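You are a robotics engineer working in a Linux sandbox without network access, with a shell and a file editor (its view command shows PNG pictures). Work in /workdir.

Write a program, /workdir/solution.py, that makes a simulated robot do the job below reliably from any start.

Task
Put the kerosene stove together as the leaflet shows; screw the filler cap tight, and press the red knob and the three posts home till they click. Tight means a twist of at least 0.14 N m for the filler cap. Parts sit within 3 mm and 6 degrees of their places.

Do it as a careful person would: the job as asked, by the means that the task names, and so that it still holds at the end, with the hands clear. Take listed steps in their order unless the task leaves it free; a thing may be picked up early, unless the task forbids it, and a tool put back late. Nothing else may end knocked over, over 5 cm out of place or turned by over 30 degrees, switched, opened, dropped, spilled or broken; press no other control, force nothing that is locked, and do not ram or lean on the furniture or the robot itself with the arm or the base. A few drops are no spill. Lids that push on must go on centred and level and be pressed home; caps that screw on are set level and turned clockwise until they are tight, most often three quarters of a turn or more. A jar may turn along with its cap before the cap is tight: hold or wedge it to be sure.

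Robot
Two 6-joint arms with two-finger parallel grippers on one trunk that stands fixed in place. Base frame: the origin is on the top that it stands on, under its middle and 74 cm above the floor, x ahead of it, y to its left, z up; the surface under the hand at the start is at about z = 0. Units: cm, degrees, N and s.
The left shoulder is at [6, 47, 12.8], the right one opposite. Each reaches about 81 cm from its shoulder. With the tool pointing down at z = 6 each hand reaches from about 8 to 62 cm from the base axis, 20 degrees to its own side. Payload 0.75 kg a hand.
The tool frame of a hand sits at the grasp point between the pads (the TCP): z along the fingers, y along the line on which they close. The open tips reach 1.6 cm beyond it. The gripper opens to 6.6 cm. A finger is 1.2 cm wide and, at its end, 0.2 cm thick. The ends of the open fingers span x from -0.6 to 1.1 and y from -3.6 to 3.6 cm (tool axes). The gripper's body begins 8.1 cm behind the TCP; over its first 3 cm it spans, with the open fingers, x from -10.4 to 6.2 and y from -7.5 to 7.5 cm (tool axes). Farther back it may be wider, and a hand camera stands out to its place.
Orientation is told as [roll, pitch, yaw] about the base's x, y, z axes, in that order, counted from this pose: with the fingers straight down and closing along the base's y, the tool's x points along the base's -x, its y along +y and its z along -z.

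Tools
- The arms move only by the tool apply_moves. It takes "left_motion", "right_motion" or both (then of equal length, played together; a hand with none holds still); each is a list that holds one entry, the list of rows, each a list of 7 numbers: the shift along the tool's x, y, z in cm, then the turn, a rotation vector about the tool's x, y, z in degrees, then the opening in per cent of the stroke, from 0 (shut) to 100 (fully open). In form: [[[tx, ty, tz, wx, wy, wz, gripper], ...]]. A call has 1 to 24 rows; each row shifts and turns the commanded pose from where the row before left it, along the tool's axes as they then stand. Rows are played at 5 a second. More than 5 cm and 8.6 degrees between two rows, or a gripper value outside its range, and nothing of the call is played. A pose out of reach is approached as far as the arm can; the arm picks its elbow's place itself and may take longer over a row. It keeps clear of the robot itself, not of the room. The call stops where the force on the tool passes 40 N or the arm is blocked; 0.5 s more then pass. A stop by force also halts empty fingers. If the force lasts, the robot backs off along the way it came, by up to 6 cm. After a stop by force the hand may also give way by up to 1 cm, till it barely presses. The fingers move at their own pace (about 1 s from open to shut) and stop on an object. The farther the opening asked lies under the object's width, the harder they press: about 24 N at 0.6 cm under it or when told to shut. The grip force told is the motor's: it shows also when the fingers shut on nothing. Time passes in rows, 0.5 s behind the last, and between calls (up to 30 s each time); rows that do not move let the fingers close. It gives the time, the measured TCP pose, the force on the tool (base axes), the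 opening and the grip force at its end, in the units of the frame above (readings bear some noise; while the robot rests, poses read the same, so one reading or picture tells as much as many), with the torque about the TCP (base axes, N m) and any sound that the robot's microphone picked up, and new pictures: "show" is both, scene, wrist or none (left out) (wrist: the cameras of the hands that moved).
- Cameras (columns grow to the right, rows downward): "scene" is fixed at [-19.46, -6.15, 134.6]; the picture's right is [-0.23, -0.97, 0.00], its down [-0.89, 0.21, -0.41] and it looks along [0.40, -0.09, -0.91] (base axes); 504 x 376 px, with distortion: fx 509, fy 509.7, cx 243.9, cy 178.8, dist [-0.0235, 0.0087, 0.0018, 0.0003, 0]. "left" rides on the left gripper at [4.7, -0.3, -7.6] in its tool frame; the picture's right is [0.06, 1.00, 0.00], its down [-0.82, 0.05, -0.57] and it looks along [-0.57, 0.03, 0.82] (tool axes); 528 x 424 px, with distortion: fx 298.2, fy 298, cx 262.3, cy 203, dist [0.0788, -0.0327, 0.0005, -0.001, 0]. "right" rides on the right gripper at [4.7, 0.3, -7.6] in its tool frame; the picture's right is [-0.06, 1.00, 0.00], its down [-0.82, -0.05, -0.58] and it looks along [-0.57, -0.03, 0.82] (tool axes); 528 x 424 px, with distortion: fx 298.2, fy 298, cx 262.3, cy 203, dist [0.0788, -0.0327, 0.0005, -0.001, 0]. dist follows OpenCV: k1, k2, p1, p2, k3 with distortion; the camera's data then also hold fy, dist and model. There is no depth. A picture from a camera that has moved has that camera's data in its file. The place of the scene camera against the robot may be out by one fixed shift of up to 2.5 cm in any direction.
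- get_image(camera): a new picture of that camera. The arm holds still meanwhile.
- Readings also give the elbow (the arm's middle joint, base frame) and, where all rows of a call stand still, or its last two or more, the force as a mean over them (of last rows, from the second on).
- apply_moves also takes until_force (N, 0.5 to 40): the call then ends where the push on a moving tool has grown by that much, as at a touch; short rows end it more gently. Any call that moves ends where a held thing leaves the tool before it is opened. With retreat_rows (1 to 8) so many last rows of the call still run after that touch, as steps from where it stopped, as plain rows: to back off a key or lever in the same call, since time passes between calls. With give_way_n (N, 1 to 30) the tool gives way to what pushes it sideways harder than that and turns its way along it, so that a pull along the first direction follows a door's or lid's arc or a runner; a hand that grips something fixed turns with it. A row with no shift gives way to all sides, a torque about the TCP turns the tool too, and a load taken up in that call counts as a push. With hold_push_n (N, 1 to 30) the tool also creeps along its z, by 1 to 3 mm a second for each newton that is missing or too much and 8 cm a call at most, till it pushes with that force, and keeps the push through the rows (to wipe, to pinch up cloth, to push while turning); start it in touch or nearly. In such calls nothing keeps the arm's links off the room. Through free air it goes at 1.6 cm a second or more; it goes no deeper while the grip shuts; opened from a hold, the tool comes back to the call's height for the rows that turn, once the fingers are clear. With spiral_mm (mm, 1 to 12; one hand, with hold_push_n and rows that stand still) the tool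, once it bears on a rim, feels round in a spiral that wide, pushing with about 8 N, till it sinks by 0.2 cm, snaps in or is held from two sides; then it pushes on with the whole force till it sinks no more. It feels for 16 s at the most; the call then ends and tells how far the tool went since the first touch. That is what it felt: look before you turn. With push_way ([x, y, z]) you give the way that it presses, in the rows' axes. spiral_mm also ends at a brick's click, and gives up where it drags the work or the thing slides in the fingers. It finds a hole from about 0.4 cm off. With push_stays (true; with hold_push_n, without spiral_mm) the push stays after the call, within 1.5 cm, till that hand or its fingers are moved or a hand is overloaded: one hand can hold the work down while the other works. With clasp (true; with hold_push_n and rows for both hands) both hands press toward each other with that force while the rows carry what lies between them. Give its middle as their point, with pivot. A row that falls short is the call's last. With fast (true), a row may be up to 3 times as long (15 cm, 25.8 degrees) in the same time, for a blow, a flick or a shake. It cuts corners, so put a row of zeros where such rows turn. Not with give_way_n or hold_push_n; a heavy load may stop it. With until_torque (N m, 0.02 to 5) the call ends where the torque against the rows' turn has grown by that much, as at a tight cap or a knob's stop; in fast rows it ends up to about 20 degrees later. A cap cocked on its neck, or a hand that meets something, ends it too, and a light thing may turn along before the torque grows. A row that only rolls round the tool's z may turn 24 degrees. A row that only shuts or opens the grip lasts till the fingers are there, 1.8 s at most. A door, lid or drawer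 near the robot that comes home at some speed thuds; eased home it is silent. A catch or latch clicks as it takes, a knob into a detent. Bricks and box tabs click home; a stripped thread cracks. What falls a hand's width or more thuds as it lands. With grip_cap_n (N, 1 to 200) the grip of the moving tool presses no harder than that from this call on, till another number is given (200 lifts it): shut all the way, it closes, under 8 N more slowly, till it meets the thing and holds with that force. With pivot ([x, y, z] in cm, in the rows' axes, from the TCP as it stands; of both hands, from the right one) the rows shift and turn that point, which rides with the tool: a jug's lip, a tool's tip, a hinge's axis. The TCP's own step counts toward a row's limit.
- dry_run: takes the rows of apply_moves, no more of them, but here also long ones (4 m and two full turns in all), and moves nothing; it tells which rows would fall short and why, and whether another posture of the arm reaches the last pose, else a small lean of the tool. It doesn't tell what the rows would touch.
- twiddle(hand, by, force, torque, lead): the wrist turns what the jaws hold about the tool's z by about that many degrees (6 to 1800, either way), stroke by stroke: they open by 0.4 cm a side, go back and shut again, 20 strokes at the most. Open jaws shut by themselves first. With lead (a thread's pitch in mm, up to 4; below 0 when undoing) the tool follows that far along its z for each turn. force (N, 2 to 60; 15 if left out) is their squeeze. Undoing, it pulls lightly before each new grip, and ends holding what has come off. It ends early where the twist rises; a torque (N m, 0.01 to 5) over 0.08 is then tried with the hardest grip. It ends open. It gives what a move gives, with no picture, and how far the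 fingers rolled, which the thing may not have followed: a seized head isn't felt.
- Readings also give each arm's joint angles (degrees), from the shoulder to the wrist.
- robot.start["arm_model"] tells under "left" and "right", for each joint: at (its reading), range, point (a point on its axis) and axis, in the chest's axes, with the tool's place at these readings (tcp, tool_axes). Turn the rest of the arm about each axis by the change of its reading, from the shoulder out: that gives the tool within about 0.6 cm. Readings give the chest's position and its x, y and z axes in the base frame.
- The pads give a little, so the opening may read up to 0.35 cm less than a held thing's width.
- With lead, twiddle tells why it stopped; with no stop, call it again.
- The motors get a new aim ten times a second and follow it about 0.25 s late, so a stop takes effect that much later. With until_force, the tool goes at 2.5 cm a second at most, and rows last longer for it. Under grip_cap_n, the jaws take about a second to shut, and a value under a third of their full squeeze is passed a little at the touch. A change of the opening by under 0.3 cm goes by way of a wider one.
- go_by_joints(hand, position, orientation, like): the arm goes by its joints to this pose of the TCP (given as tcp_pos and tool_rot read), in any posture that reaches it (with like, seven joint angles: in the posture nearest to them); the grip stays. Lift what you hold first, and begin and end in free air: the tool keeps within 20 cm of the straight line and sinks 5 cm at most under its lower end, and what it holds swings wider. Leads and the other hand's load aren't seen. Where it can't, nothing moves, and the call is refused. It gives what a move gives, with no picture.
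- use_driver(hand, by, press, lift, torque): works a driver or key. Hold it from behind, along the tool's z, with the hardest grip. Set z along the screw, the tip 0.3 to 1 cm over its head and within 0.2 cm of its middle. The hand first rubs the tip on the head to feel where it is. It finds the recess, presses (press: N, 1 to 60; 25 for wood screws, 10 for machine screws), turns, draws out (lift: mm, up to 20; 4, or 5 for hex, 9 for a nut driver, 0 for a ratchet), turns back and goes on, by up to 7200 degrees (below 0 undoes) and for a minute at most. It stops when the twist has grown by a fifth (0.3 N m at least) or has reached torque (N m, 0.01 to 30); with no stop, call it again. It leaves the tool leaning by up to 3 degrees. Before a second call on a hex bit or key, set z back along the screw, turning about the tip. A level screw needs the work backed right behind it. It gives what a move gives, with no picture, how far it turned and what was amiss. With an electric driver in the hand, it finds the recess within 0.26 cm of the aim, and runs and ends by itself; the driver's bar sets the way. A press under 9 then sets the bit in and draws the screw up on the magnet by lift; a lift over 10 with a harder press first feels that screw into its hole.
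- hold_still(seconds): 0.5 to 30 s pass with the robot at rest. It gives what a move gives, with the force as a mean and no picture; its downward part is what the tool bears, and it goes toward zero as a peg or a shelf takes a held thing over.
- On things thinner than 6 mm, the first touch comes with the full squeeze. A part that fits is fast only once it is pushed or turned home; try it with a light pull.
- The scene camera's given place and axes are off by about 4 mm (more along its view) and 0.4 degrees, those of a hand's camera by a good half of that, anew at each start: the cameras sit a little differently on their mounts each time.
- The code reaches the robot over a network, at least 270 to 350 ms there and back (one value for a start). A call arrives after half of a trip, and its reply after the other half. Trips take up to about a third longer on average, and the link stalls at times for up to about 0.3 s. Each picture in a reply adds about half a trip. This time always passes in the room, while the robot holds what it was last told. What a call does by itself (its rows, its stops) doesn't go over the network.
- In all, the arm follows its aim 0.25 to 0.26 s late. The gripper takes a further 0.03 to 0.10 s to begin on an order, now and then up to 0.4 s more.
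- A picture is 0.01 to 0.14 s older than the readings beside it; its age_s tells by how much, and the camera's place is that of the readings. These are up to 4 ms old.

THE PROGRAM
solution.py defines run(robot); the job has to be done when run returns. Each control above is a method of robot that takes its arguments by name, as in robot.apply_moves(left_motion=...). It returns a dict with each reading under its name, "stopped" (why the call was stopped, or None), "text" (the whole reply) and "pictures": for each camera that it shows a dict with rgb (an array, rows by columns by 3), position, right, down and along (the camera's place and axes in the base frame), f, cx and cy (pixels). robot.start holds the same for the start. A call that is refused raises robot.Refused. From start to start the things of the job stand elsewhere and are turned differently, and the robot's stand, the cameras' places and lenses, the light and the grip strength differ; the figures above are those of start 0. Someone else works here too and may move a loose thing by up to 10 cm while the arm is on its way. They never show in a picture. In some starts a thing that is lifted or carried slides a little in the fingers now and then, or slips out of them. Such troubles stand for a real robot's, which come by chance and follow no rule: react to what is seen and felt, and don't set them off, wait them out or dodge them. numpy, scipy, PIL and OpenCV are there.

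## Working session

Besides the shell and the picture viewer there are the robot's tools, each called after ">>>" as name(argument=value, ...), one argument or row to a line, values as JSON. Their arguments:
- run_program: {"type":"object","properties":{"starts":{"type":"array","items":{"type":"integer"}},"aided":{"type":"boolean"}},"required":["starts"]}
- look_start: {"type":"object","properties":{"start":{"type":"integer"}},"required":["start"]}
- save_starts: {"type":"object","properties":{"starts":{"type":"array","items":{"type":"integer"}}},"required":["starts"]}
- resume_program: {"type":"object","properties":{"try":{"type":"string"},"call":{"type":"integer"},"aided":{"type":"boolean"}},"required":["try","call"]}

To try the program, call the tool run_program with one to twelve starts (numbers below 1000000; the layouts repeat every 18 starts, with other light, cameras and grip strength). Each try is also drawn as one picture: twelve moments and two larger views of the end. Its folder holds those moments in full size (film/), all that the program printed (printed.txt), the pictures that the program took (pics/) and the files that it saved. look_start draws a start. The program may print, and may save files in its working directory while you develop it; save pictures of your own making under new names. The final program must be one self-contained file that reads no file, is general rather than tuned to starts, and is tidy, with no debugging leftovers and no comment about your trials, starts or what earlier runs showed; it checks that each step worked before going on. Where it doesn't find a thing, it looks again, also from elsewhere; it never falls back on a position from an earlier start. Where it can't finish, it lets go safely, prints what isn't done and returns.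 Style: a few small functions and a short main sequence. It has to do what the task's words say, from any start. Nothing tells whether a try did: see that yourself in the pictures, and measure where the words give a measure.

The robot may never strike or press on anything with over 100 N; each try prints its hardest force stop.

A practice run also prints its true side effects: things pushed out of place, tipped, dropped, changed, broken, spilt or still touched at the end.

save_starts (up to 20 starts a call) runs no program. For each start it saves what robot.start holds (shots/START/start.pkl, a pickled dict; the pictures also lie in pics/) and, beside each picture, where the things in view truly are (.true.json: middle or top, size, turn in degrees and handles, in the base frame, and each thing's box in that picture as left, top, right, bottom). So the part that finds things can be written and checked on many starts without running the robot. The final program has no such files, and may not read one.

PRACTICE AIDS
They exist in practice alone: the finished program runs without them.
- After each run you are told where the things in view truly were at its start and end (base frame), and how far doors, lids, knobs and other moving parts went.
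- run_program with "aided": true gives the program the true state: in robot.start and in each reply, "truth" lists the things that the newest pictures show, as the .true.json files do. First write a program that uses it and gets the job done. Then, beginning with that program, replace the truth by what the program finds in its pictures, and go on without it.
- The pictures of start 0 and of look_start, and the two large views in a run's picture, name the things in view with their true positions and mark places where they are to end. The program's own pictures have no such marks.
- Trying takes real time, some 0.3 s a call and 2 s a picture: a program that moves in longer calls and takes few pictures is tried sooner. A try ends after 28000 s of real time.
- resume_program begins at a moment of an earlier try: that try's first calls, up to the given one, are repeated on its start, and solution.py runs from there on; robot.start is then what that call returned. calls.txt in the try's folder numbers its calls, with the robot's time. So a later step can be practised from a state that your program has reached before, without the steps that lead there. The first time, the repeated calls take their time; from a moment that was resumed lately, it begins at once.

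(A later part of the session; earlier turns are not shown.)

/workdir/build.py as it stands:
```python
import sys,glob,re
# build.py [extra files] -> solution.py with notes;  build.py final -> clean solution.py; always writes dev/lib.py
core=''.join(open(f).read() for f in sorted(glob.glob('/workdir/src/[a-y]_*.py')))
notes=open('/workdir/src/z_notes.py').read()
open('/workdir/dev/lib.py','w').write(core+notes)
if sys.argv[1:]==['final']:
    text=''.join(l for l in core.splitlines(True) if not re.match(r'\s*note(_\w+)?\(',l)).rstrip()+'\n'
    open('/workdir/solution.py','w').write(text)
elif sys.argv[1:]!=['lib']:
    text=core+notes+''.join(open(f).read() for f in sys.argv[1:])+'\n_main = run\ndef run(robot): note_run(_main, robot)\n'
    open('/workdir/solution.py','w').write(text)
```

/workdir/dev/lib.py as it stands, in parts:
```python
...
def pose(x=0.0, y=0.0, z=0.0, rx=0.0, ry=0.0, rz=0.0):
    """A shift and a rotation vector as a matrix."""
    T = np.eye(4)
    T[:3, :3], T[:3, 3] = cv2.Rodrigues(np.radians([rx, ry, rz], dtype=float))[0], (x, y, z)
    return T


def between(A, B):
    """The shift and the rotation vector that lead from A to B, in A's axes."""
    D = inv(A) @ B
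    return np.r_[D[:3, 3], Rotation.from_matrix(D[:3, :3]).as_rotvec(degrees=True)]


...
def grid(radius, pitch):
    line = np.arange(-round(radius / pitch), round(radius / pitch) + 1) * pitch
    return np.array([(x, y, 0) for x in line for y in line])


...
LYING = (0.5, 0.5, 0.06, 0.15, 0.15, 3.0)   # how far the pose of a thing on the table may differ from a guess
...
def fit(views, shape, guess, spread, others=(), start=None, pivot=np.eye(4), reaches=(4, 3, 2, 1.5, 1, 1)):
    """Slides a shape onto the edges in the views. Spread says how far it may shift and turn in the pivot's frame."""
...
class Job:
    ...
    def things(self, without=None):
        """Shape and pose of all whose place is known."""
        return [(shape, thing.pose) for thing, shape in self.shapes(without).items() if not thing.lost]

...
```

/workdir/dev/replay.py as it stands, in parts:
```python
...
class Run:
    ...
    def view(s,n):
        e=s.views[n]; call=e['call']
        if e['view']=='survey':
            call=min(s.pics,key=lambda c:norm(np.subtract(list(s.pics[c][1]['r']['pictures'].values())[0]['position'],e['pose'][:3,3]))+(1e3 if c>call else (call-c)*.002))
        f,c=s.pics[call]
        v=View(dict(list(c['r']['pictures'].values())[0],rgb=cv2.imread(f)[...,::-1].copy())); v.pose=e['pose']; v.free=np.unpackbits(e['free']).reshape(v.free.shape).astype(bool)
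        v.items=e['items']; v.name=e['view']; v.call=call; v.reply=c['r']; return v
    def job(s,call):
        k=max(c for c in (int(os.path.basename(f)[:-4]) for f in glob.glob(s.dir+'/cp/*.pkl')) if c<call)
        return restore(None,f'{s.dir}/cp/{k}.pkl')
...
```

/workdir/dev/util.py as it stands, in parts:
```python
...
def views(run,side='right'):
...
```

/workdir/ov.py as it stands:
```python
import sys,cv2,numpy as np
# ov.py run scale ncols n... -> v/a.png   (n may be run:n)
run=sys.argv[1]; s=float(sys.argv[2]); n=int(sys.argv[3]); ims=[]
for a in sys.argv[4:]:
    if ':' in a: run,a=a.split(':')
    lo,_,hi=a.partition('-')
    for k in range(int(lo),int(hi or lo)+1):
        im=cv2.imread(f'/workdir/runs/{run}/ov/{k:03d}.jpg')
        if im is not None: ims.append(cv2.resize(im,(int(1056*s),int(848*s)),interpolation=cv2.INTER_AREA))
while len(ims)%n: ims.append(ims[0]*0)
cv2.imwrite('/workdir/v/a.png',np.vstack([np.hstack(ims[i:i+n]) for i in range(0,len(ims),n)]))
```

```bash
cd /workdir; cat src/i_fit.py src/z_notes.py
```

```text
# ---------------------------------------------------------------- fitting

TIGHT = 0.14    # N m
PITCH = 0.18    # of the cap's thread
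AIMS = [(-0.04, 0), (-0.09, -0.04), (-0.04, 0.05), (0.03, -0.04), (-0.16, -0.08), (0.05, 0.08)]    # one for each attempt


def find_stove(job, view, part, at):
    """The pose of the stove as a picture shows it beside a part that stands or hangs at a pose."""
    stove, others, spread = job.stove(part), [(part.shape, at)], (0.2, 0.2, 0.08, 0.15, 0.15, 0.7)
    found = fit([view], stove, job.tank.pose, spread, others)
    if found.points < 80:
        return job.tank.pose
    for angles in ((0,), (-6, -3, 3, 6)):
        moved = search([view], stove, job.tank.pose, 2, angles, others, spread)
        found = moved if moved.score > 1.15 * found.score else found
        if found.score > 0.4:
            break
    note("stove", found.score, found.points, between(job.tank.pose, found.pose))
    note_view(f"{part.name} {found.score:.2f} {found.points}", view, (part.shape, at), (stove, found.pose))
    job.tank.lost = found.score < 0.3
    if job.tank.lost:
        raise Trouble("the stove is not where it was")
    job.tank.pose = upright(found.pose, 0)
    return found.pose


def trim(arm, seat):
    """Brings the held part over its seat by the wrist alone, whose joints have the least friction."""
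    def miss(q):
        now = arm.tool(q) @ arm.held
        return np.r_[(seat - now)[:2, 3], 0.05 * between(now, seat)[5]]
    for _ in range(6):
        note("trim", miss(arm.q), "tilt", between(seat, arm.load_pose())[3:5], "z", (arm.load_pose() - seat)[2, 3])
        if norm(miss(arm.q)) < 0.06:
            break
        slopes = np.transpose([miss(arm.q) - miss(arm.q + step) for step in np.eye(6)[3:]])
        step = np.linalg.solve(slopes.T @ slopes + 1e-4 * np.eye(3), slopes.T @ miss(arm.q))
        arm.play([arm.q + np.r_[0, 0, 0, np.clip(0.8 * step, -2, 2)]])


def bring_over(job, arm):
    """Carries the held part over the stove, and turns its seat to suit. The plate would hide the tubes, so it stops short first."""
    part = arm.load
    for cost, seat in turns(job, arm, part, job.tank.pose @ part.seat, inv(arm.held), part.width + 0.7)[:6]:
        part.seat, above = inv(job.tank.pose) @ seat, pose(z=headroom(job, part))
        with suppress(OutOfReach):
            if part.name == "plate" and travel(job, arm, arm.solve(raised(above @ seat, 4) @ inv(arm.held) @ pose(9))):
                find_stove(job, arm.look(), part, arm.load_pose())
            if cost < np.inf and travel(job, arm, arm.solve(above @ job.tank.pose @ part.seat @ inv(arm.held))):
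                return
    raise Trouble(f"the {part.name} cannot be brought to its seat")


def hover(job, arm):
    """Brings the held part, level, to just above its seat. Returns the seat."""
    part = arm.load
    bring_over(job, arm)
    part.shift, part.hole = (part.bearer or part).shift, None
    part.pose = job.tank.pose @ part.rest()
    for gap in (2.0, 0.45, 0.45, 0.45):
        view = arm.look()
        measure_load(arm, view, [(job.stove(), job.tank.pose)])
        seat = upright(find_stove(job, view, part, arm.load_pose()) @ part.rest())
        miss = between(raised(seat, part.depth + 0.45), arm.load_pose())
        if (abs(miss) < (0.35, 0.35, 0.35, 1.2, 1.2, 2)).all():
            break
        goal = raised(seat, part.depth + gap) @ inv(arm.held)
        arm.line(goal)
        arm.learn_sag(arm.solve(goal, arm.q))
    return seat


def lower(arm, seat, height, push=0.0):
    """Takes the held part straight down to a height over its seat. Returns the height at which it is held up, if it is."""
    arm.line(pose(*(raised(seat, height) - arm.load_pose())[:3, 3]) @ arm.tool(), pace=0.4, push=push)
    note("lower", height, push, "rel", between(seat, arm.load_pose()), "F", arm.reply["right_force"], "w", arm.width)
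    reached = (arm.load_pose() - seat)[2, 3]
    return reached if arm.reply[arm.side + "_force"][2] > 4.5 or reached > height + 0.35 else -np.inf


def press_home(arm, seat):
    lower(arm, seat, 0, push=4)
    for force in range(8, 21, 3):
        if "snap" not in arm.heard:
            arm.press(force)
    if "snap" not in arm.heard:
        raise Trouble(f"the {arm.load.name} has not clicked")


def lay_loosely(arm, aim, axis):
    """Centres a part on the tank's axis without bearing down on it, which would shift those below."""
    trim(arm, aim)
    if lower(arm, aim, 0.15) > 0.33:
        raise Trouble(f"the {arm.load.name} has not gone home")
    trim(arm, axis)


def put_on(job, arm):
    """Seats the held part and lets go of it. Each new attempt aims a little differently."""
    part = arm.load
    seat = hover(job, arm)
    aim, arm.heard = seat @ pose(*AIMS[part.failures % len(AIMS)]), ""
    trim(arm, aim)
    if part.depth > 0.8 and lower(arm, aim, part.depth - 0.55) > part.depth - 0.35:
        raise Trouble(f"the {part.name} has caught on a rim")
    if part.clicks:
        press_home(arm, seat)
    elif part.bearer:
        lay_loosely(arm, aim, seat @ inv(part.rest()) @ part.seat)
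    else:
        if part.depth > 0.8:
            lower(arm, seat, 0.3)
            trim(arm, seat)
        if lower(arm, seat, -0.1, push=1) > 0.33:
            raise Trouble(f"the {part.name} has not gone home")
    part.placed = True
    release(arm)


def measure_shift(job, view, part, stove):
    """Measures how far a loose part lies from the tank's axis. Returns the pose of the tank itself."""
    loose = [other for other in job.parts if other.placed and other.bearer]
    covers = [(other.shape, stove @ other.rest()) for other in loose]
    tank = fit([view], job.stove(*loose), stove, (0.3, 0.3, 0.2, 0.5, 0.5, 2), covers).pose
    found = fit([view], part.shape, stove @ part.rest(), (0.15, 0.15, 0.05, 0.2, 0.2, 0.5), [(job.stove(part), tank)])
    note("   burner", part.name, found.score, found.points, between(tank @ pose(z=part.seat[2, 3]), found.pose)[:5])
    job.tank.pose, part.shift = upright(tank, 0), (inv(tank) @ found.pose)[:2, 3]
    note("   tank", tank[:3, 3], heading(tank), tilt(tank))
    return tank


def is_seated(job, view, part):
    """Measures a part that should stand in its seat."""
    stove = find_stove(job, view, part, job.tank.pose @ part.seat)
    if part.bearer:
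        stove = measure_shift(job, view, part, stove)
    seat = stove @ part.seat
    found = fit([view], part.shape, seat, (0.15, 0.15, 0.3, 2, 2, 2), [(job.stove(part), stove)], reaches=(8, 6, 4, 3, 2, 1, 1))
    miss = between(seat, found.pose)
    note("check", found.score, found.points, miss)
    note_view(f"check {found.score:.2f}", view, (part.shape, found.pose), (job.stove(part), stove))
    part.pose, part.lost = found.pose, found.score < 0.3
    return not part.lost and norm(miss[:2]) < 0.25 and miss[2] < 0.35 and norm(miss[3:5]) < 3


def check(job, arm, part):
    """Looks whether a part stands in its seat, from other sides too if it doesn't seem to."""
    point, distance = (pose(z=9), 26) if part.bearer else (raised(part.seat, part.level), 18)
    for azimuth in (0, -45, 45):
        if azimuth or part.bearer:
            with suppress(Trouble):
                go(job, arm, arm.solve(camera_at(arm, (job.tank.pose @ point)[:3, 3], distance, azimuth, 10)))
        if is_seated(job, arm.look(), part):
            note_truth(arm, part)
            return
    note_truth(arm, part)
    part.placed = False
    raise Trouble(f"the {part.name} does not sit in its place")


def cap_grip(arm, cap, wrist, height=0.0):
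    """The joint angles at which the fingers are round the cap, with the wrist turned about so far."""
    middle = apply(cap.pose, (0, 0, cap.level + height))
    x, y = middle[:2] - arm.points[0, :2]
    return arm.solve(pose(*middle, rz=np.degrees(np.arctan2(y, x)) - wrist) @ DOWN @ inv(PAD))


def sweep(arm, cap, start, end, height=0.0, push=0.0):
    """Turns the fingers about the cap's axis. Returns the torque against a clockwise turn at the end."""
    wrists = np.linspace(start, end, abs(end - start) // 8 + 2)[1:]
    arm.play([cap_grip(arm, cap, wrist, height) for wrist in wrists], rest=2, push=push)
    note("twist", end, arm.reply["right_moment"][2], arm.reply["right_force"], arm.width, (arm.tool() - arm.tool(cap_grip(arm, cap, end, height)))[:3, 3])
    return arm.reply[arm.side + "_moment"][2]


def centre_on(arm, cap):
    """Measures the cap between the open fingers, and brings them to its middle."""
    found = search([arm.look()], cap.shape, cap.pose, 0.6, spread=(0.3, 0.3, 0.15, 0.3, 0.3, 1))
    note("centre", found.score, found.points, (found.pose - cap.pose)[:3, 3], found.pose[2, 3])
    if found.score < 0.3:
        raise Trouble("the cap is not between the fingers")
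    cap.pose = upright(found.pose)
    for _ in range(3):
        miss = between(arm.tool(cap_grip(arm, cap, -140)), arm.tool())
        note("miss", miss)
        if norm(miss[:2]) > 0.12:
            arm.play([cap_grip(arm, cap, -140)])


def stroke(arm, cap, friction):
    """Grips the cap and turns it, step by step. Returns whether it has stood fast while the fingers slid round it."""
    centre_on(arm, cap)
    arm.grip(0)
    fast = []
    for wrist in range(-102, 165, 38):
        fast.append(sweep(arm, cap, wrist - 38, wrist, push=3) > friction + TIGHT)
        if not any(fast):
            cap.turned += 38
            cap.pose = raised(cap.pose, -PITCH * 38 / 360)
        if sum(fast[-3:]) == 2:
            break
    stands = sum(fast[-3:]) == 2
    if stands and cap.turned < 200:
        sweep(arm, cap, wrist, -165)
        arm.grip(cap.width + 1.4)
        cap.turned, cap.placed = 0, False
        raise Trouble("the cap has jammed")
    arm.grip(cap.width + 1.4)
    if not stands:
        sweep(arm, cap, wrist, -140, 0.1)
    return stands


def screw_tight(job, arm, cap):
    go(job, arm, cap_grip(arm, cap, -165, 3))
    friction = np.mean([sweep(arm, cap, wrist, wrist + 8, 3) for wrist in (-164, -156, -148)])
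    arm.line(arm.tool(cap_grip(arm, cap, -140)), pace=0.8, opening=cap.width + 1.4)
    tight = any(stroke(arm, cap, friction) for _ in range(8))
    arm.line(raised(arm.tool(), 6), opening=STROKE)
    if not tight:
        raise Trouble("the cap has not come tight")
    cap.seat[2, 3] = 5.3
    check(job, arm, cap)


# ---------------------------------------------------------------- the job

def draw_back(arm):
    """Lifts a hand out of whatever it was doing. It keeps its load, and lets go of anything else."""
    with suppress(Trouble):
        if not arm.load:
            arm.grip(arm.width + 0.7)
    with suppress(Trouble):
        if arm.tool()[2, 3] < 22:
            arm.line(raised(arm.tool(), 4), pace=1)
        if not arm.load:
            arm.grip(STROKE)


def locate(job, part):
    """Looks over the table if the stove or the part has to be looked for."""
    needed = [thing for thing in job.shapes() if thing in (job.tank, part if part.hole is None else job.rack)]
    if any(thing.lost for thing in needed):
        survey(job)
    for thing in needed:
        if thing.pose is None:
            raise Trouble(f"the {thing.name} was not found")


def recover(job, part):
    """Gets the hands clear after a step has not worked. Now and then it puts the part down, for a new grip."""
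    draw_back(job.right)
    if job.left.load or abs(job.left.q - PARKED).max() > 5:
        draw_back(job.left)
        park(job, job.left)
    if part.failures in (7, 11):
        put_down(job, job.right)


def assemble(job, part):
    """Fits one part and checks it. It tries again where a step has not worked."""
    arm = job.right
    while True:
        try:
            locate(job, part)
            if not part.placed:
                if not arm.load:
                    fetch(job, part)
                put_on(job, arm)
            check(job, arm, part)
            if part.name == "cap":
                screw_tight(job, arm, part)
            return
        except Trouble as trouble:
            note("TROUBLE", trouble)
            part.failures += 1
            if part.failures == 14:
                raise
            recover(job, part)


def run(robot):
    job = Job(robot)
    to_do = list(job.parts)
    try:
        park(job, job.left)
        while to_do:
            note_checkpoint(job, to_do[0].name)
            assemble(job, to_do[0])
            to_do.pop(0)
    except (Trouble, robot.Refused) as trouble:
        print(f"Stopped: {trouble}. Not fitted: {', '.join(part.name for part in to_do)}.")
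    for arm in (job.left, job.right):
        with suppress(Trouble, robot.Refused):
            draw_back(arm)
            park(job, arm)
# ---- development only
import os, pickle, time, traceback
np.set_printoptions(precision=2, suppress=True, linewidth=220)
_LOG = []; _STATE = dict(n=0, clock=0.0, file=None, calls=0)
def note(*words):
    if _STATE['file'] is None: _STATE['file'] = open('log.txt', 'w')
    print(f"[{_STATE['calls']} {_STATE['clock']:.0f}]", *[round(float(w), 2) if isinstance(w, (float, np.floating)) else w for w in words], file=_STATE['file'], flush=True)
def overlay(view, items, scale=2, others=()):
    im = (255 * (view.rgb[..., ::-1] / 255.) ** .7)
    im = cv2.resize((im * np.where(view.free, 1, .75)[..., None]).astype(np.uint8), None, fx=scale, fy=scale, interpolation=cv2.INTER_CUBIC)
    for k, (shape, T) in enumerate(items):
        uv = view.pixels(view.outline(shape, T, [*others, *[i for j, i in enumerate(items) if j != k]])[0]); uv = uv[view.lookup(uv)[2]]
        for u, v in uv: cv2.circle(im, (int(((u + .5) * scale - .5) * 16), int(((v + .5) * scale - .5) * 16)), 13, [(0, 0, 255), (255, 0, 255), (255, 255, 0), (0, 255, 255)][k % 4], -1, cv2.LINE_AA, 4)
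    return np.ascontiguousarray(im[::-1, ::-1]) if view.rgb.shape[1] == 528 else im
def note_view(name, view, *items, others=()):
    os.makedirs('ov', exist_ok=True); _STATE['n'] += 1
    im = overlay(view, items, others=others); cv2.putText(im, f"{_STATE['n']} {name}", (5, 25), 0, .9, (0, 255, 255), 2)
    cv2.imwrite(f"ov/{_STATE['n']:03d}.jpg", im, [cv2.IMWRITE_JPEG_QUALITY, 88]); note('view', _STATE['n'], name)
    _LOG.append(dict(view=name, n=_STATE['n'], call=_STATE['calls'], pose=view.pose, free=np.packbits(view.free), items=[T for _, T in items]))
def note_data(name, **data): _LOG.append(dict(data=name, call=_STATE['calls'], **data))
class Spy:
    def __init__(s, robot): s.robot, s.start, s.Refused = robot, robot.start, robot.Refused; _LOG.append(dict(start=robot.start))
    def __getattr__(s, name):
        def call(**kw):
            r = getattr(s.robot, name)(**kw); _STATE['calls'] += 1; _STATE['clock'] = r.get('clock', _STATE['clock'])
            _LOG.append(dict(call=_STATE['calls'], name=name, kw=kw, r={k: ({c: {a: b for a, b in p.items() if a != 'rgb'} for c, p in v.items()} if k == 'pictures' else v) for k, v in r.items()}))
            extra = [l for l in r['text'].split('\n') if l and not l.startswith(('clock', 'left_', 'right_', 'chest', 'right joints', 'left joints'))]
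            if extra and name != 'get_image' and r['text'] != 'every row is in reach': note('  >>', name, ' | '.join(extra)[:600])
            return r
        return call
def note_run(main, robot):
    t, c = time.time(), time.process_time()
    try: main(Spy(robot))
    except Exception: note(traceback.format_exc()); print(traceback.format_exc()[-600:])
    finally:
        note('real', time.time() - t, 'cpu', time.process_time() - c); pickle.dump(_LOG, open('log.pkl', 'wb'))
def note_play(arm, rows, path):
    if len(path): note("   play", len(rows), "miss", arm.q - path[-1], "cm", (arm.forward(arm.q) - arm.forward(path[-1]))[:3, 3], "w", arm.width, "F", arm.reply[arm.side + "_force"])
def note_views(views, *items):
    for v in views: note_view('survey', v, *items)
def note_checkpoint(job, name):
    os.makedirs('cp', exist_ok=True)
    def arm(a): return dict(vars(a), robot=None, reply={k: v for k, v in a.reply.items() if k != 'pictures'}, load=None if a.load is None else job.parts.index(a.load))
    state = {k: ([dict(vars(p), shape=None, bearer=None) for p in v] if k == 'parts' else dict(vars(v), shape=None) if isinstance(v, Part) else arm(v) if isinstance(v, Arm) else v) for k, v in vars(job).items()}
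    pickle.dump(state, open(f"cp/{_STATE['calls']}.pkl", 'wb')); note('CHECKPOINT', _STATE['calls'], name)
def restore(robot, path):
    state = pickle.load(open(path, 'rb')); job = Job.__new__(Job); vars(job).update(state)
    job.tank, job.rack = Part('tank', TANK, symmetry=360), Part('rack', RACK); job.parts = all_parts(job.tank)
    for side in ('right', 'left'):
        a = Arm.__new__(Arm); vars(a).update(state[side]); a.robot = robot; a.base = getattr(a, 'base', np.eye(4)); setattr(job, side, a)
        if a.load is not None: a.load = job.parts[a.load]
    for p, d in zip([job.tank, job.rack, *job.parts], [state['tank'], state['rack'], *state['parts']]):
        p.pose, p.hole, p.placed, p.seat, p.lost, p.turned = d['pose'], d['hole'], d.get('placed', d.get('fitted')), d['seat'], d.get('lost', d['pose'] is None), d.get('turned', 0); p.shift = d.get('shift', (0, 0))
    if 'far' not in state: job.far = job.side = 0
    return job
def note_truth(arm, part, look=False):
    if 'truth' not in arm.robot.start: return
    if look: arm.look()
    T = arm.reply.get('truth') or []
    note('truth', [(t['name'], *t['centre'][:2], t['foot_top_z'][0], t['tilt'], t['yaw']) for t in T if 'tank' in t['name'] or (part.name in t['name'] and (part.pose is None or norm(np.subtract(t['centre'][:2], part.pose[:2, 3])) < 3))])
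```

```bash
cd /workdir; python3 build.py && python3 -c "import solution" && cp -r src src_017 && echo ok
```

```text
ok
```

>>> run_program(
  starts=[96],
  aided=true,
)

```text
start 96: the program ran to its end; ended at 1227 s after 641 calls; force stops 0; side effects: none; picture: runs/020_start96/film.png
truly, at the start (base frame, cm): stove tank middle [33.0, -28.0, 4.3], turned -90.0 degrees; wick tube middle [17.2, 0.8, 3.1], turned 93.0 degrees; wick tube middle [17.4, -4.2, 3.1], turned 93.0 degrees; wick tube middle [17.7, -9.2, 3.1], turned 93.0 degrees; wick tube middle [18.0, -14.1, 3.1], turned 93.0 degrees; wick tube middle [21.9, -3.9, 3.1], turned 93.0 degrees; wick tube middle [22.2, -8.9, 3.1], turned 93.0 degrees; burner plate middle [42.1, -9.7, 1.0], turned -83.0 degrees; narrow sleeve middle [34.9, 6.4, 3.6], turned 82.0 degrees; wide sleeve middle [36.7, -67.1, 3.6], turned 83.0 degrees; heat shield middle [20.6, -63.9, 3.0], turned 90.0 degrees; flame spreader middle [48.7, -25.9, 1.2], turned 88.0 degrees; pot ring middle [40.9, -49.7, 1.2], turned -91.0 degrees; steel post middle [26.7, -0.2, 7.2], turned 93.0 degrees; steel post middle [27.1, -6.2, 7.2], turned 93.0 degrees; steel post middle [27.4, -12.1, 7.2], turned 93.0 degrees
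truly, at the end (base frame, cm): stove tank middle [33.1, -28.0, 4.3], turned -90.0 degrees; wick tube middle [33.2, -24.6, 7.6], turned -60.0 degrees; wick tube middle [36.0, -26.3, 7.6], turned 45.0 degrees; wick tube middle [33.1, -31.4, 7.6], turned -166.0 degrees; burner plate middle [33.0, -28.1, 9.6], turned -91.0 degrees; narrow sleeve middle [33.1, -28.1, 12.5], turned 78.0 degrees; wide sleeve middle [33.1, -28.0, 12.5], turned 129.0 degrees; heat shield middle [33.1, -28.1, 11.9], turned 166.0 degrees; flame spreader middle [33.0, -28.0, 16.6], turned -144.0 degrees; pot ring middle [33.1, -28.0, 18.4], turned 30.0 degrees; steel post middle [25.0, -27.9, 11.7], turned 30.0 degrees; steel post middle [37.1, -35.1, 11.7], turned 150.0 degrees; steel post middle [37.2, -21.0, 11.7], turned 0.0 degrees; filler cap middle [29.2, -21.1, 6.2], turned 17.0 degrees; wick knob middle [29.1, -34.8, 6.4], turned -70.0 degrees; cinnamon cup middle [40.7, 37.5, 2.0], turned 90.0 degrees
```

```bash
cd /workdir; grep -E "TROUBLE|Trace|Error|grasp " runs/020_start96/log.txt | cut -c1-170; cat runs/020_start96/printed.txt
```

```text
[62 101] grasp knob cost 2.75 lean 16.0 heading -135.0 [ 23.3  -51.31   0.  ]
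[88 168] grasp cap cost 6.85 lean 16.0 heading 75.0 [ 14.36 -35.39   0.  ]
[174 352] grasp tube cost 1.8 lean 8.0 heading 93.07 [ 17.66 -13.97   0.5 ]
[197 396] grasp tube cost 2.51 lean 8.0 heading 93.06 [17.32 -8.92  0.5 ]
[222 443] grasp tube cost 3.56 lean 24.0 heading 3.01 [21.74 -8.66  0.5 ]
[245 486] grasp tube cost 1.75 lean 8.0 heading 62.98 [17.05 -3.86  0.5 ]
[269 532] grasp tube cost 3.76 lean 24.0 heading 3.05 [21.43 -3.73  0.5 ]
[292 581] grasp tube cost 3.37 lean 24.0 heading 78.19 [16.7   1.03  0.5 ]
[322 637] grasp plate cost 3.03 lean 8.0 heading 7.19 [41.69 -9.4   0.  ]
[349 685] grasp shield cost 3.12 lean 8.0 heading -30.0 [ 20.55 -63.64   0.  ]
[379 742] grasp wide sleeve cost 6.2 lean 8.0 heading -15.0 [ 36.61 -66.82   0.  ]
[406 795] grasp narrow sleeve cost 5.84 lean 16.0 heading 45.0 [34.5   6.59  0.  ]
[410 805] TROUBLE the narrow sleeve is not where it was
[447 859] grasp narrow sleeve cost 5.78 lean 16.0 heading 45.0 [34.5   6.63  0.  ]
[450 872] TROUBLE the narrow sleeve is not where it was
[487 926] grasp narrow sleeve cost 7.05 lean 16.0 heading 64.0 [34.53  6.61  0.  ]
[518 985] grasp spreader cost 3.32 lean 24.0 heading -83.0 [ 48.31 -25.58   0.  ]
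[542 1033] grasp post cost 1.29 lean 8.0 heading 48.79 [ 26.98 -12.28   0.5 ]
[565 1078] grasp post cost 0.66 lean 8.0 heading 63.64 [26.62 -6.22  0.5 ]
[586 1120] grasp post cost 0.38 lean 8.0 heading 63.74 [26.2  -0.27  0.5 ]
[607 1164] grasp ring cost 0.58 lean 8.0 heading -120.42 [ 40.67 -49.38   0.  ]
```

View /workdir/runs/020_start96/film.png

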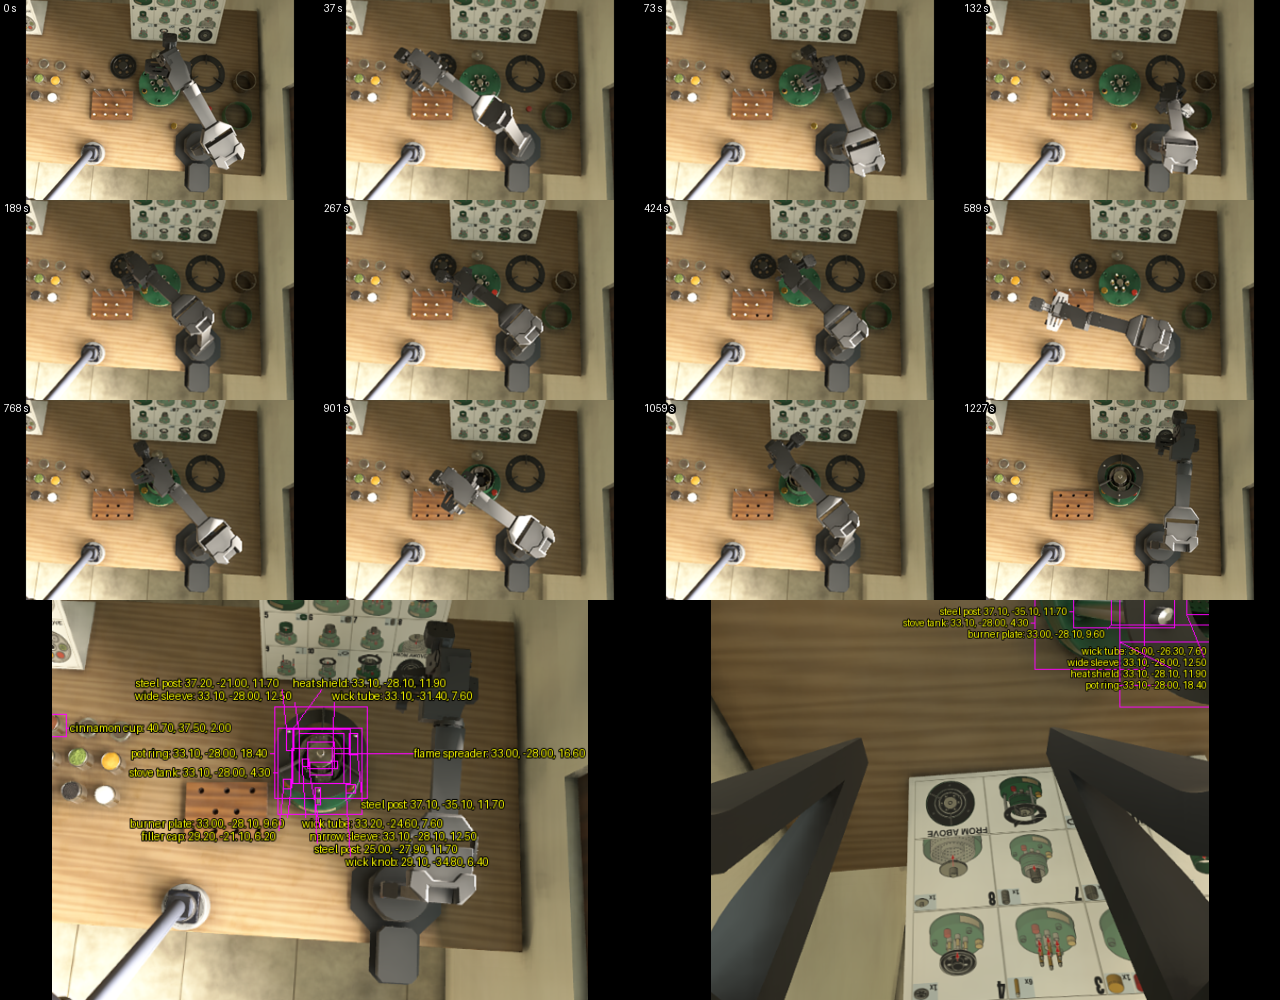

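```bash
cd /workdir; grep -nE "pre narrow|found " runs/020_start96/log.txt | cut -c1-170 | tail -14
```

```text
531:[326 646] found 0.54 493 [-0.    0.15  0.   -0.02  0.01 -0.53]
568:[352 697] found 0.47 188 [ 0.16  0.09  0.01 -0.02 -0.02 -0.  ]
621:[382 753] found 0.68 238 [ 0.08  0.17  0.05 -0.03 -0.03 -0.  ]
671:[410 805] found 0.32 193 [ 0.27  0.13 -0.   -0.01 -0.    0.  ]
672:[410 805] view 85 pre narrow sleeve 0.32
711:[450 872] found 0.33 194 [ 0.25  0.12 -0.   -0.01 -0.01  0.  ]
712:[450 872] view 97 pre narrow sleeve 0.33
751:[490 938] found 0.65 195 [ 0.03  0.27 -0.03  0.01 -0.02  0.  ]
752:[490 938] view 109 pre narrow sleeve 0.65
808:[522 996] found 0.6 171 [-0.19  0.18  0.02 -0.   -0.01 -0.  ]
849:[545 1040] found 0.49 126 [ 0.07  0.02 -0.   -0.08 -0.16  0.  ]
892:[568 1086] found 0.62 124 [-0.04  0.   -0.   -0.13 -0.23  0.  ]
929:[589 1130] found 0.61 124 [ 0.04  0.04 -0.   -0.11 -0.38 -0.  ]
967:[610 1172] found 0.58 175 [-0.11  0.16  0.03  0.02  0.02 -0.69]
```

```bash
cd /workdir; python3 ov.py 020_start96 0.6 2 85 109
```

```text
(no output)
```

View /workdir/v/a.png

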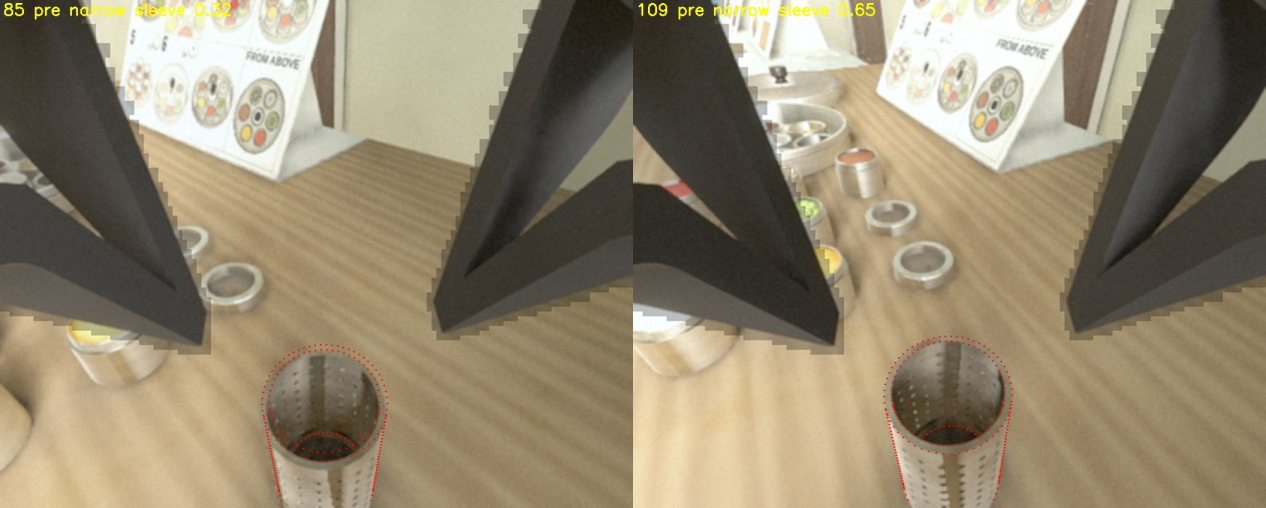

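```bash
cd /workdir; grep -E "left the fingers|leaves the tool|left the tool" runs/01[2-7]_*/log.txt runs/020*/log.txt | cut -c1-220; cat dev/replay.py; cat dev/edit.py; cat dev/x7.py
```

```text
runs/012_start40/log.txt:[165 294]   >> apply_moves stopped in row 3 (right hand): the held thing left the tool; the commanded pose is now the measured one
runs/013_start45/log.txt:[157 324]   >> apply_moves stopped in row 5 (right hand): the held thing left the tool; the commanded pose is now the measured one
runs/013_start47/log.txt:[153 313]   >> apply_moves stopped in row 5 (right hand): the held thing left the tool; the commanded pose is now the measured one
runs/015_start57/log.txt:[431 848]   >> apply_moves stopped in row 6 (right hand): the held thing left the tool; the commanded pose is now the measured one
runs/015_start57/log.txt:[431 848] TROUBLE the shield has left the fingers
runs/015_start57/log.txt:[581 1146]   >> apply_moves stopped in row 7 (right hand): the held thing left the tool; the commanded pose is now the measured one
runs/015_start57/log.txt:[581 1146] TROUBLE the spreader has left the fingers
runs/015_start68/log.txt:[165 348]   >> apply_moves stopped in row 6 (right hand): the held thing left the tool; the commanded pose is now the measured one
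runs/016_start77/log.txt:[691 1343]   >> apply_moves stopped in row 1 (right hand): the held thing left the tool; the commanded pose is now the measured one
runs/016_start91/log.txt:[558 1133] TROUBLE the post has left the fingers
runs/016_start91/log.txt:[559 1134]   >> apply_moves stopped in row 1 (right hand): the held thing left the tool; the commanded pose is now the measured one
runs/017_start100/log.txt:[383 728] TROUBLE the shield has left the fingers
runs/017_start101/log.txt:[89 147]   >> apply_moves stopped in row 9 (right hand): the held thing left the tool; the commanded pose is now the measured one
runs/017_start101/log.txt:[89 147] TROUBLE the knob has left the fingers
# replay.Run(name).view(n) -> View of overlay n (with .items); .job(call) -> Job at last checkpoint before call
import sys,pickle,glob,os; sys.path.insert(0,'/workdir/dev')
import lib
from lib import *
lib.note=lambda *a:None; lib.note_view=lambda *a,**k:None; lib.note_views=lambda *a:None
class Run:
    def __init__(s,name):
        s.dir=f'/workdir/runs/{name}'; s.log=pickle.load(open(s.dir+'/log.pkl','rb'))
        files=[f for f in sorted(glob.glob(s.dir+'/pics/*.png'),key=lambda f:int(os.path.basename(f).split('_')[0])) if not os.path.basename(f).startswith('000')]
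        calls=[e for e in s.log if 'r' in e and e['r'].get('pictures')]
        assert len(files)==len(calls),(len(files),len(calls))
        s.pics={e['call']:(f,e) for f,e in zip(files,calls)}; s.views={e['n']:e for e in s.log if 'view' in e}
    def view(s,n):
        e=s.views[n]; call=e['call']
        if e['view']=='survey':
            call=min(s.pics,key=lambda c:norm(np.subtract(list(s.pics[c][1]['r']['pictures'].values())[0]['position'],e['pose'][:3,3]))+(1e3 if c>call else (call-c)*.002))
        f,c=s.pics[call]
        v=View(dict(list(c['r']['pictures'].values())[0],rgb=cv2.imread(f)[...,::-1].copy())); v.pose=e['pose']; v.free=np.unpackbits(e['free']).reshape(v.free.shape).astype(bool)
        v.items=e['items']; v.name=e['view']; v.call=call; v.reply=c['r']; return v
    def job(s,call):
        k=max(c for c in (int(os.path.basename(f)[:-4]) for f in glob.glob(s.dir+'/cp/*.pkl')) if c<call)
        return restore(None,f'{s.dir}/cp/{k}.pkl')
def show(ims,n=3,scale=.5):
    ims=[cv2.resize(i,None,fx=scale,fy=scale,interpolation=cv2.INTER_AREA) for i in ims]
    while len(ims)%n: ims.append(ims[0]*0)
    cv2.imwrite('/workdir/v/a.png',np.vstack([np.hstack(ims[i:i+n]) for i in range(0,len(ims),n)]))
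def edit(p, *pairs):
    p='/workdir/src/'+p; s=open(p).read()
    for a,b in pairs:
        if isinstance(a,tuple):
            i=s.index(a[0]); j=s.index(a[1],i) if a[1] else len(s); s=s[:i]+b+s[j:]
        else:
            assert s.count(a)==1,(p,a,s.count(a)); s=s.replace(a,b)
    open(p,'w').write(s)

def drop(job, arm, part, row):
    seat = turns(job, arm, part, job.tank.pose @ part.seat, inv(arm.held), part.width + 0.7)[0][1]
    path = routes(job, arm, arm.solve(raised(seat, headroom(job, part)) @ inv(arm.held)))[0][:row + 1]
    poses = [arm.command] + [arm.forward(q - arm.sag) for q in path]
    rows = [[*between(a, b).tolist(), 0 if k < row - 2 else min(100, 100 * (part.width + 0.8) / STROKE)] for k, (a, b) in enumerate(zip(poses, poses[1:]))]
    arm.read(arm.robot.apply_moves(**{arm.side + '_motion': [rows]})); arm.command = poses[-1]
    note('DROP', part.name, row, arm.load_pose()[:3, 3])

def run(robot):
    job = Job(robot); arm = job.right; park(job, job.left); survey(job)
    rng = np.random.default_rng(int(abs(robot.start['right_force'][1]) * 100))
    for k in (0, 1, 2, 4, 6, 7, 12, 10, 13, 15):
        part = job.parts[k]
        try:
            fetch(job, part); drop(job, arm, part, int(rng.integers(4, 10)))
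            point = arm.load_pose()[:3, 3] * (1, 1, 0); arm.load = None; part.hole = None; part.pose = None; part.lost = True; arm.opening = part.width + 0.8
            draw_back(arm); note_checkpoint(job, part.name)
            for azimuth, lean in ((0, 0), (-60, 25), (60, 25), (0, 30), (0, -20)):
                with suppress(Trouble):
                    go(job, arm, arm.solve(camera_at(arm, point, 27, azimuth, lean)))
                    note_view(f'about {part.name} {azimuth} {lean}', arm.look())
                    note('T', [(t['name'], *t['centre'], t['tilt'], t['yaw']) for t in arm.reply['truth'] if part.name in t['name'] and (t['tilt'] > 3 or part.name not in ('tube', 'post'))])
            note_data('drop', k=k, point=point)
        except Trouble as trouble:
            note('TROUBLE', trouble); draw_back(arm)
```

```bash
cd /workdir; cat > dev/t20.py <<'EOF'
import sys; sys.path.insert(0,'/workdir/dev')
from replay import *
import time
for d in sorted(glob.glob('/workdir/runs/01[57]_*')+glob.glob('/workdir/runs/020*')):
    r=Run(os.path.basename(d)); out=[]
    for n,e in r.views.items():
        if not e['view'].startswith('pre ') or 'tube' in e['view'] or 'post' in e['view']: continue
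        v=r.view(n); job=r.job(v.call); name=e['view'][4:-5]; part=[p for p in job.parts if p.name==name][0]
        T=v.items[0]
        if T[2,3]>1: continue
        others=job.things(part)
        f0=fit([v],part.shape,T,LYING,others)
        f=max((fit([v],part.shape,T@pose(*s),LYING,others) for s in grid(0.3,0.3)),key=score_of)
        if f.score>f0.score+0.04 or f.score<0.42: out.append((n,name,round(f0.score,2),round(f.score,2),between(f0.pose,f.pose)[:3].round(2).tolist()))
    print(os.path.basename(d),out)
EOF
python3 dev/t20.py 2>&1 | sed 's/np.float64//g'
```

```text
015_start57 [(20, 'knob', (0.13), (0.15), [0.23, -0.04, -0.0])]
015_start59 [(103, 'narrow sleeve', (0.4), (0.4), [-0.0, -0.0, 0.0])]
015_start60 []
015_start63 [(76, 'shield', (0.21), (0.21), [-0.0, 0.0, 0.0]), (136, 'ring', (0.46), (0.53), [0.21, -0.1, -0.02])]
015_start64 []
015_start68 []
015_start72 [(22, 'knob', (0.55), (0.63), [-0.09, -0.05, 0.01])]
015_start73 []
017_start100 []
017_start101 [(20, 'knob', (0.38), (0.38), [-0.0, 0.0, 0.0]), (21, 'knob', (0.08), (0.09), [0.29, 0.05, -0.0]), (33, 'knob', (0.24), (0.31), [-0.45, 0.31, 0.0]), (45, 'knob', (0.32), (0.32), [-0.0, 0.0, 0.0]), (57, 'knob', (0.28), (0.29), [-0.28, 0.17, 0.0]), (69, 'knob', (0.29), (0.3), [0.38, 0.06, 0.0]), (81, 'knob', (0.27), (0.28), [-0.22, 0.09, 0.0]), (93, 'knob', (0.28), (0.38), [0.28, 0.13, 0.0]), (105, 'knob', (0.3), (0.35), [0.34, 0.29, -0.0]), (117, 'knob', (0.25), (0.28), [-0.27, -0.31, -0.0]), (129, 'knob', (0.26), (0.28), [-0.2, -0.18, 0.0]), (141, 'knob', (0.24), (0.27), [0.02, 0.19, 0.0]), (153, 'knob', (0.23), (0.23), [0.0, -0.0, 0.0]), (165, 'knob', (0.2), (0.24), [-0.31, 0.14, -0.0])]
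017_start102 []
017_start103 [(91, 'narrow sleeve', (0.12), (0.18), [0.28, 0.21, 0.0])]
017_start92 []
017_start93 [(107, 'spreader', (0.1), (0.13), [-0.09, -0.31, -0.0])]
017_start94 [(73, 'shield', (0.15), (0.19), [-0.33, -0.13, -0.0])]
017_start95 [(85, 'plate', (0.41), (0.41), [0.0, 0.0, 0.0])]
017_start96 [(20, 'knob', (0.17), (0.2), [-0.12, -0.1, 0.0])]
017_start97 []
017_start98 []
017_start99 [(114, 'spreader', (0.12), (0.13), [-0.32, 0.33, 0.0])]
020_start96 [(26, 'cap', (0.39), (0.59), [-0.25, -0.25, 0.0]), (85, 'narrow sleeve', (0.32), (0.55), [-0.27, 0.11, -0.01]), (97, 'narrow sleeve', (0.33), (0.56), [-0.29, 0.12, -0.01])]
```

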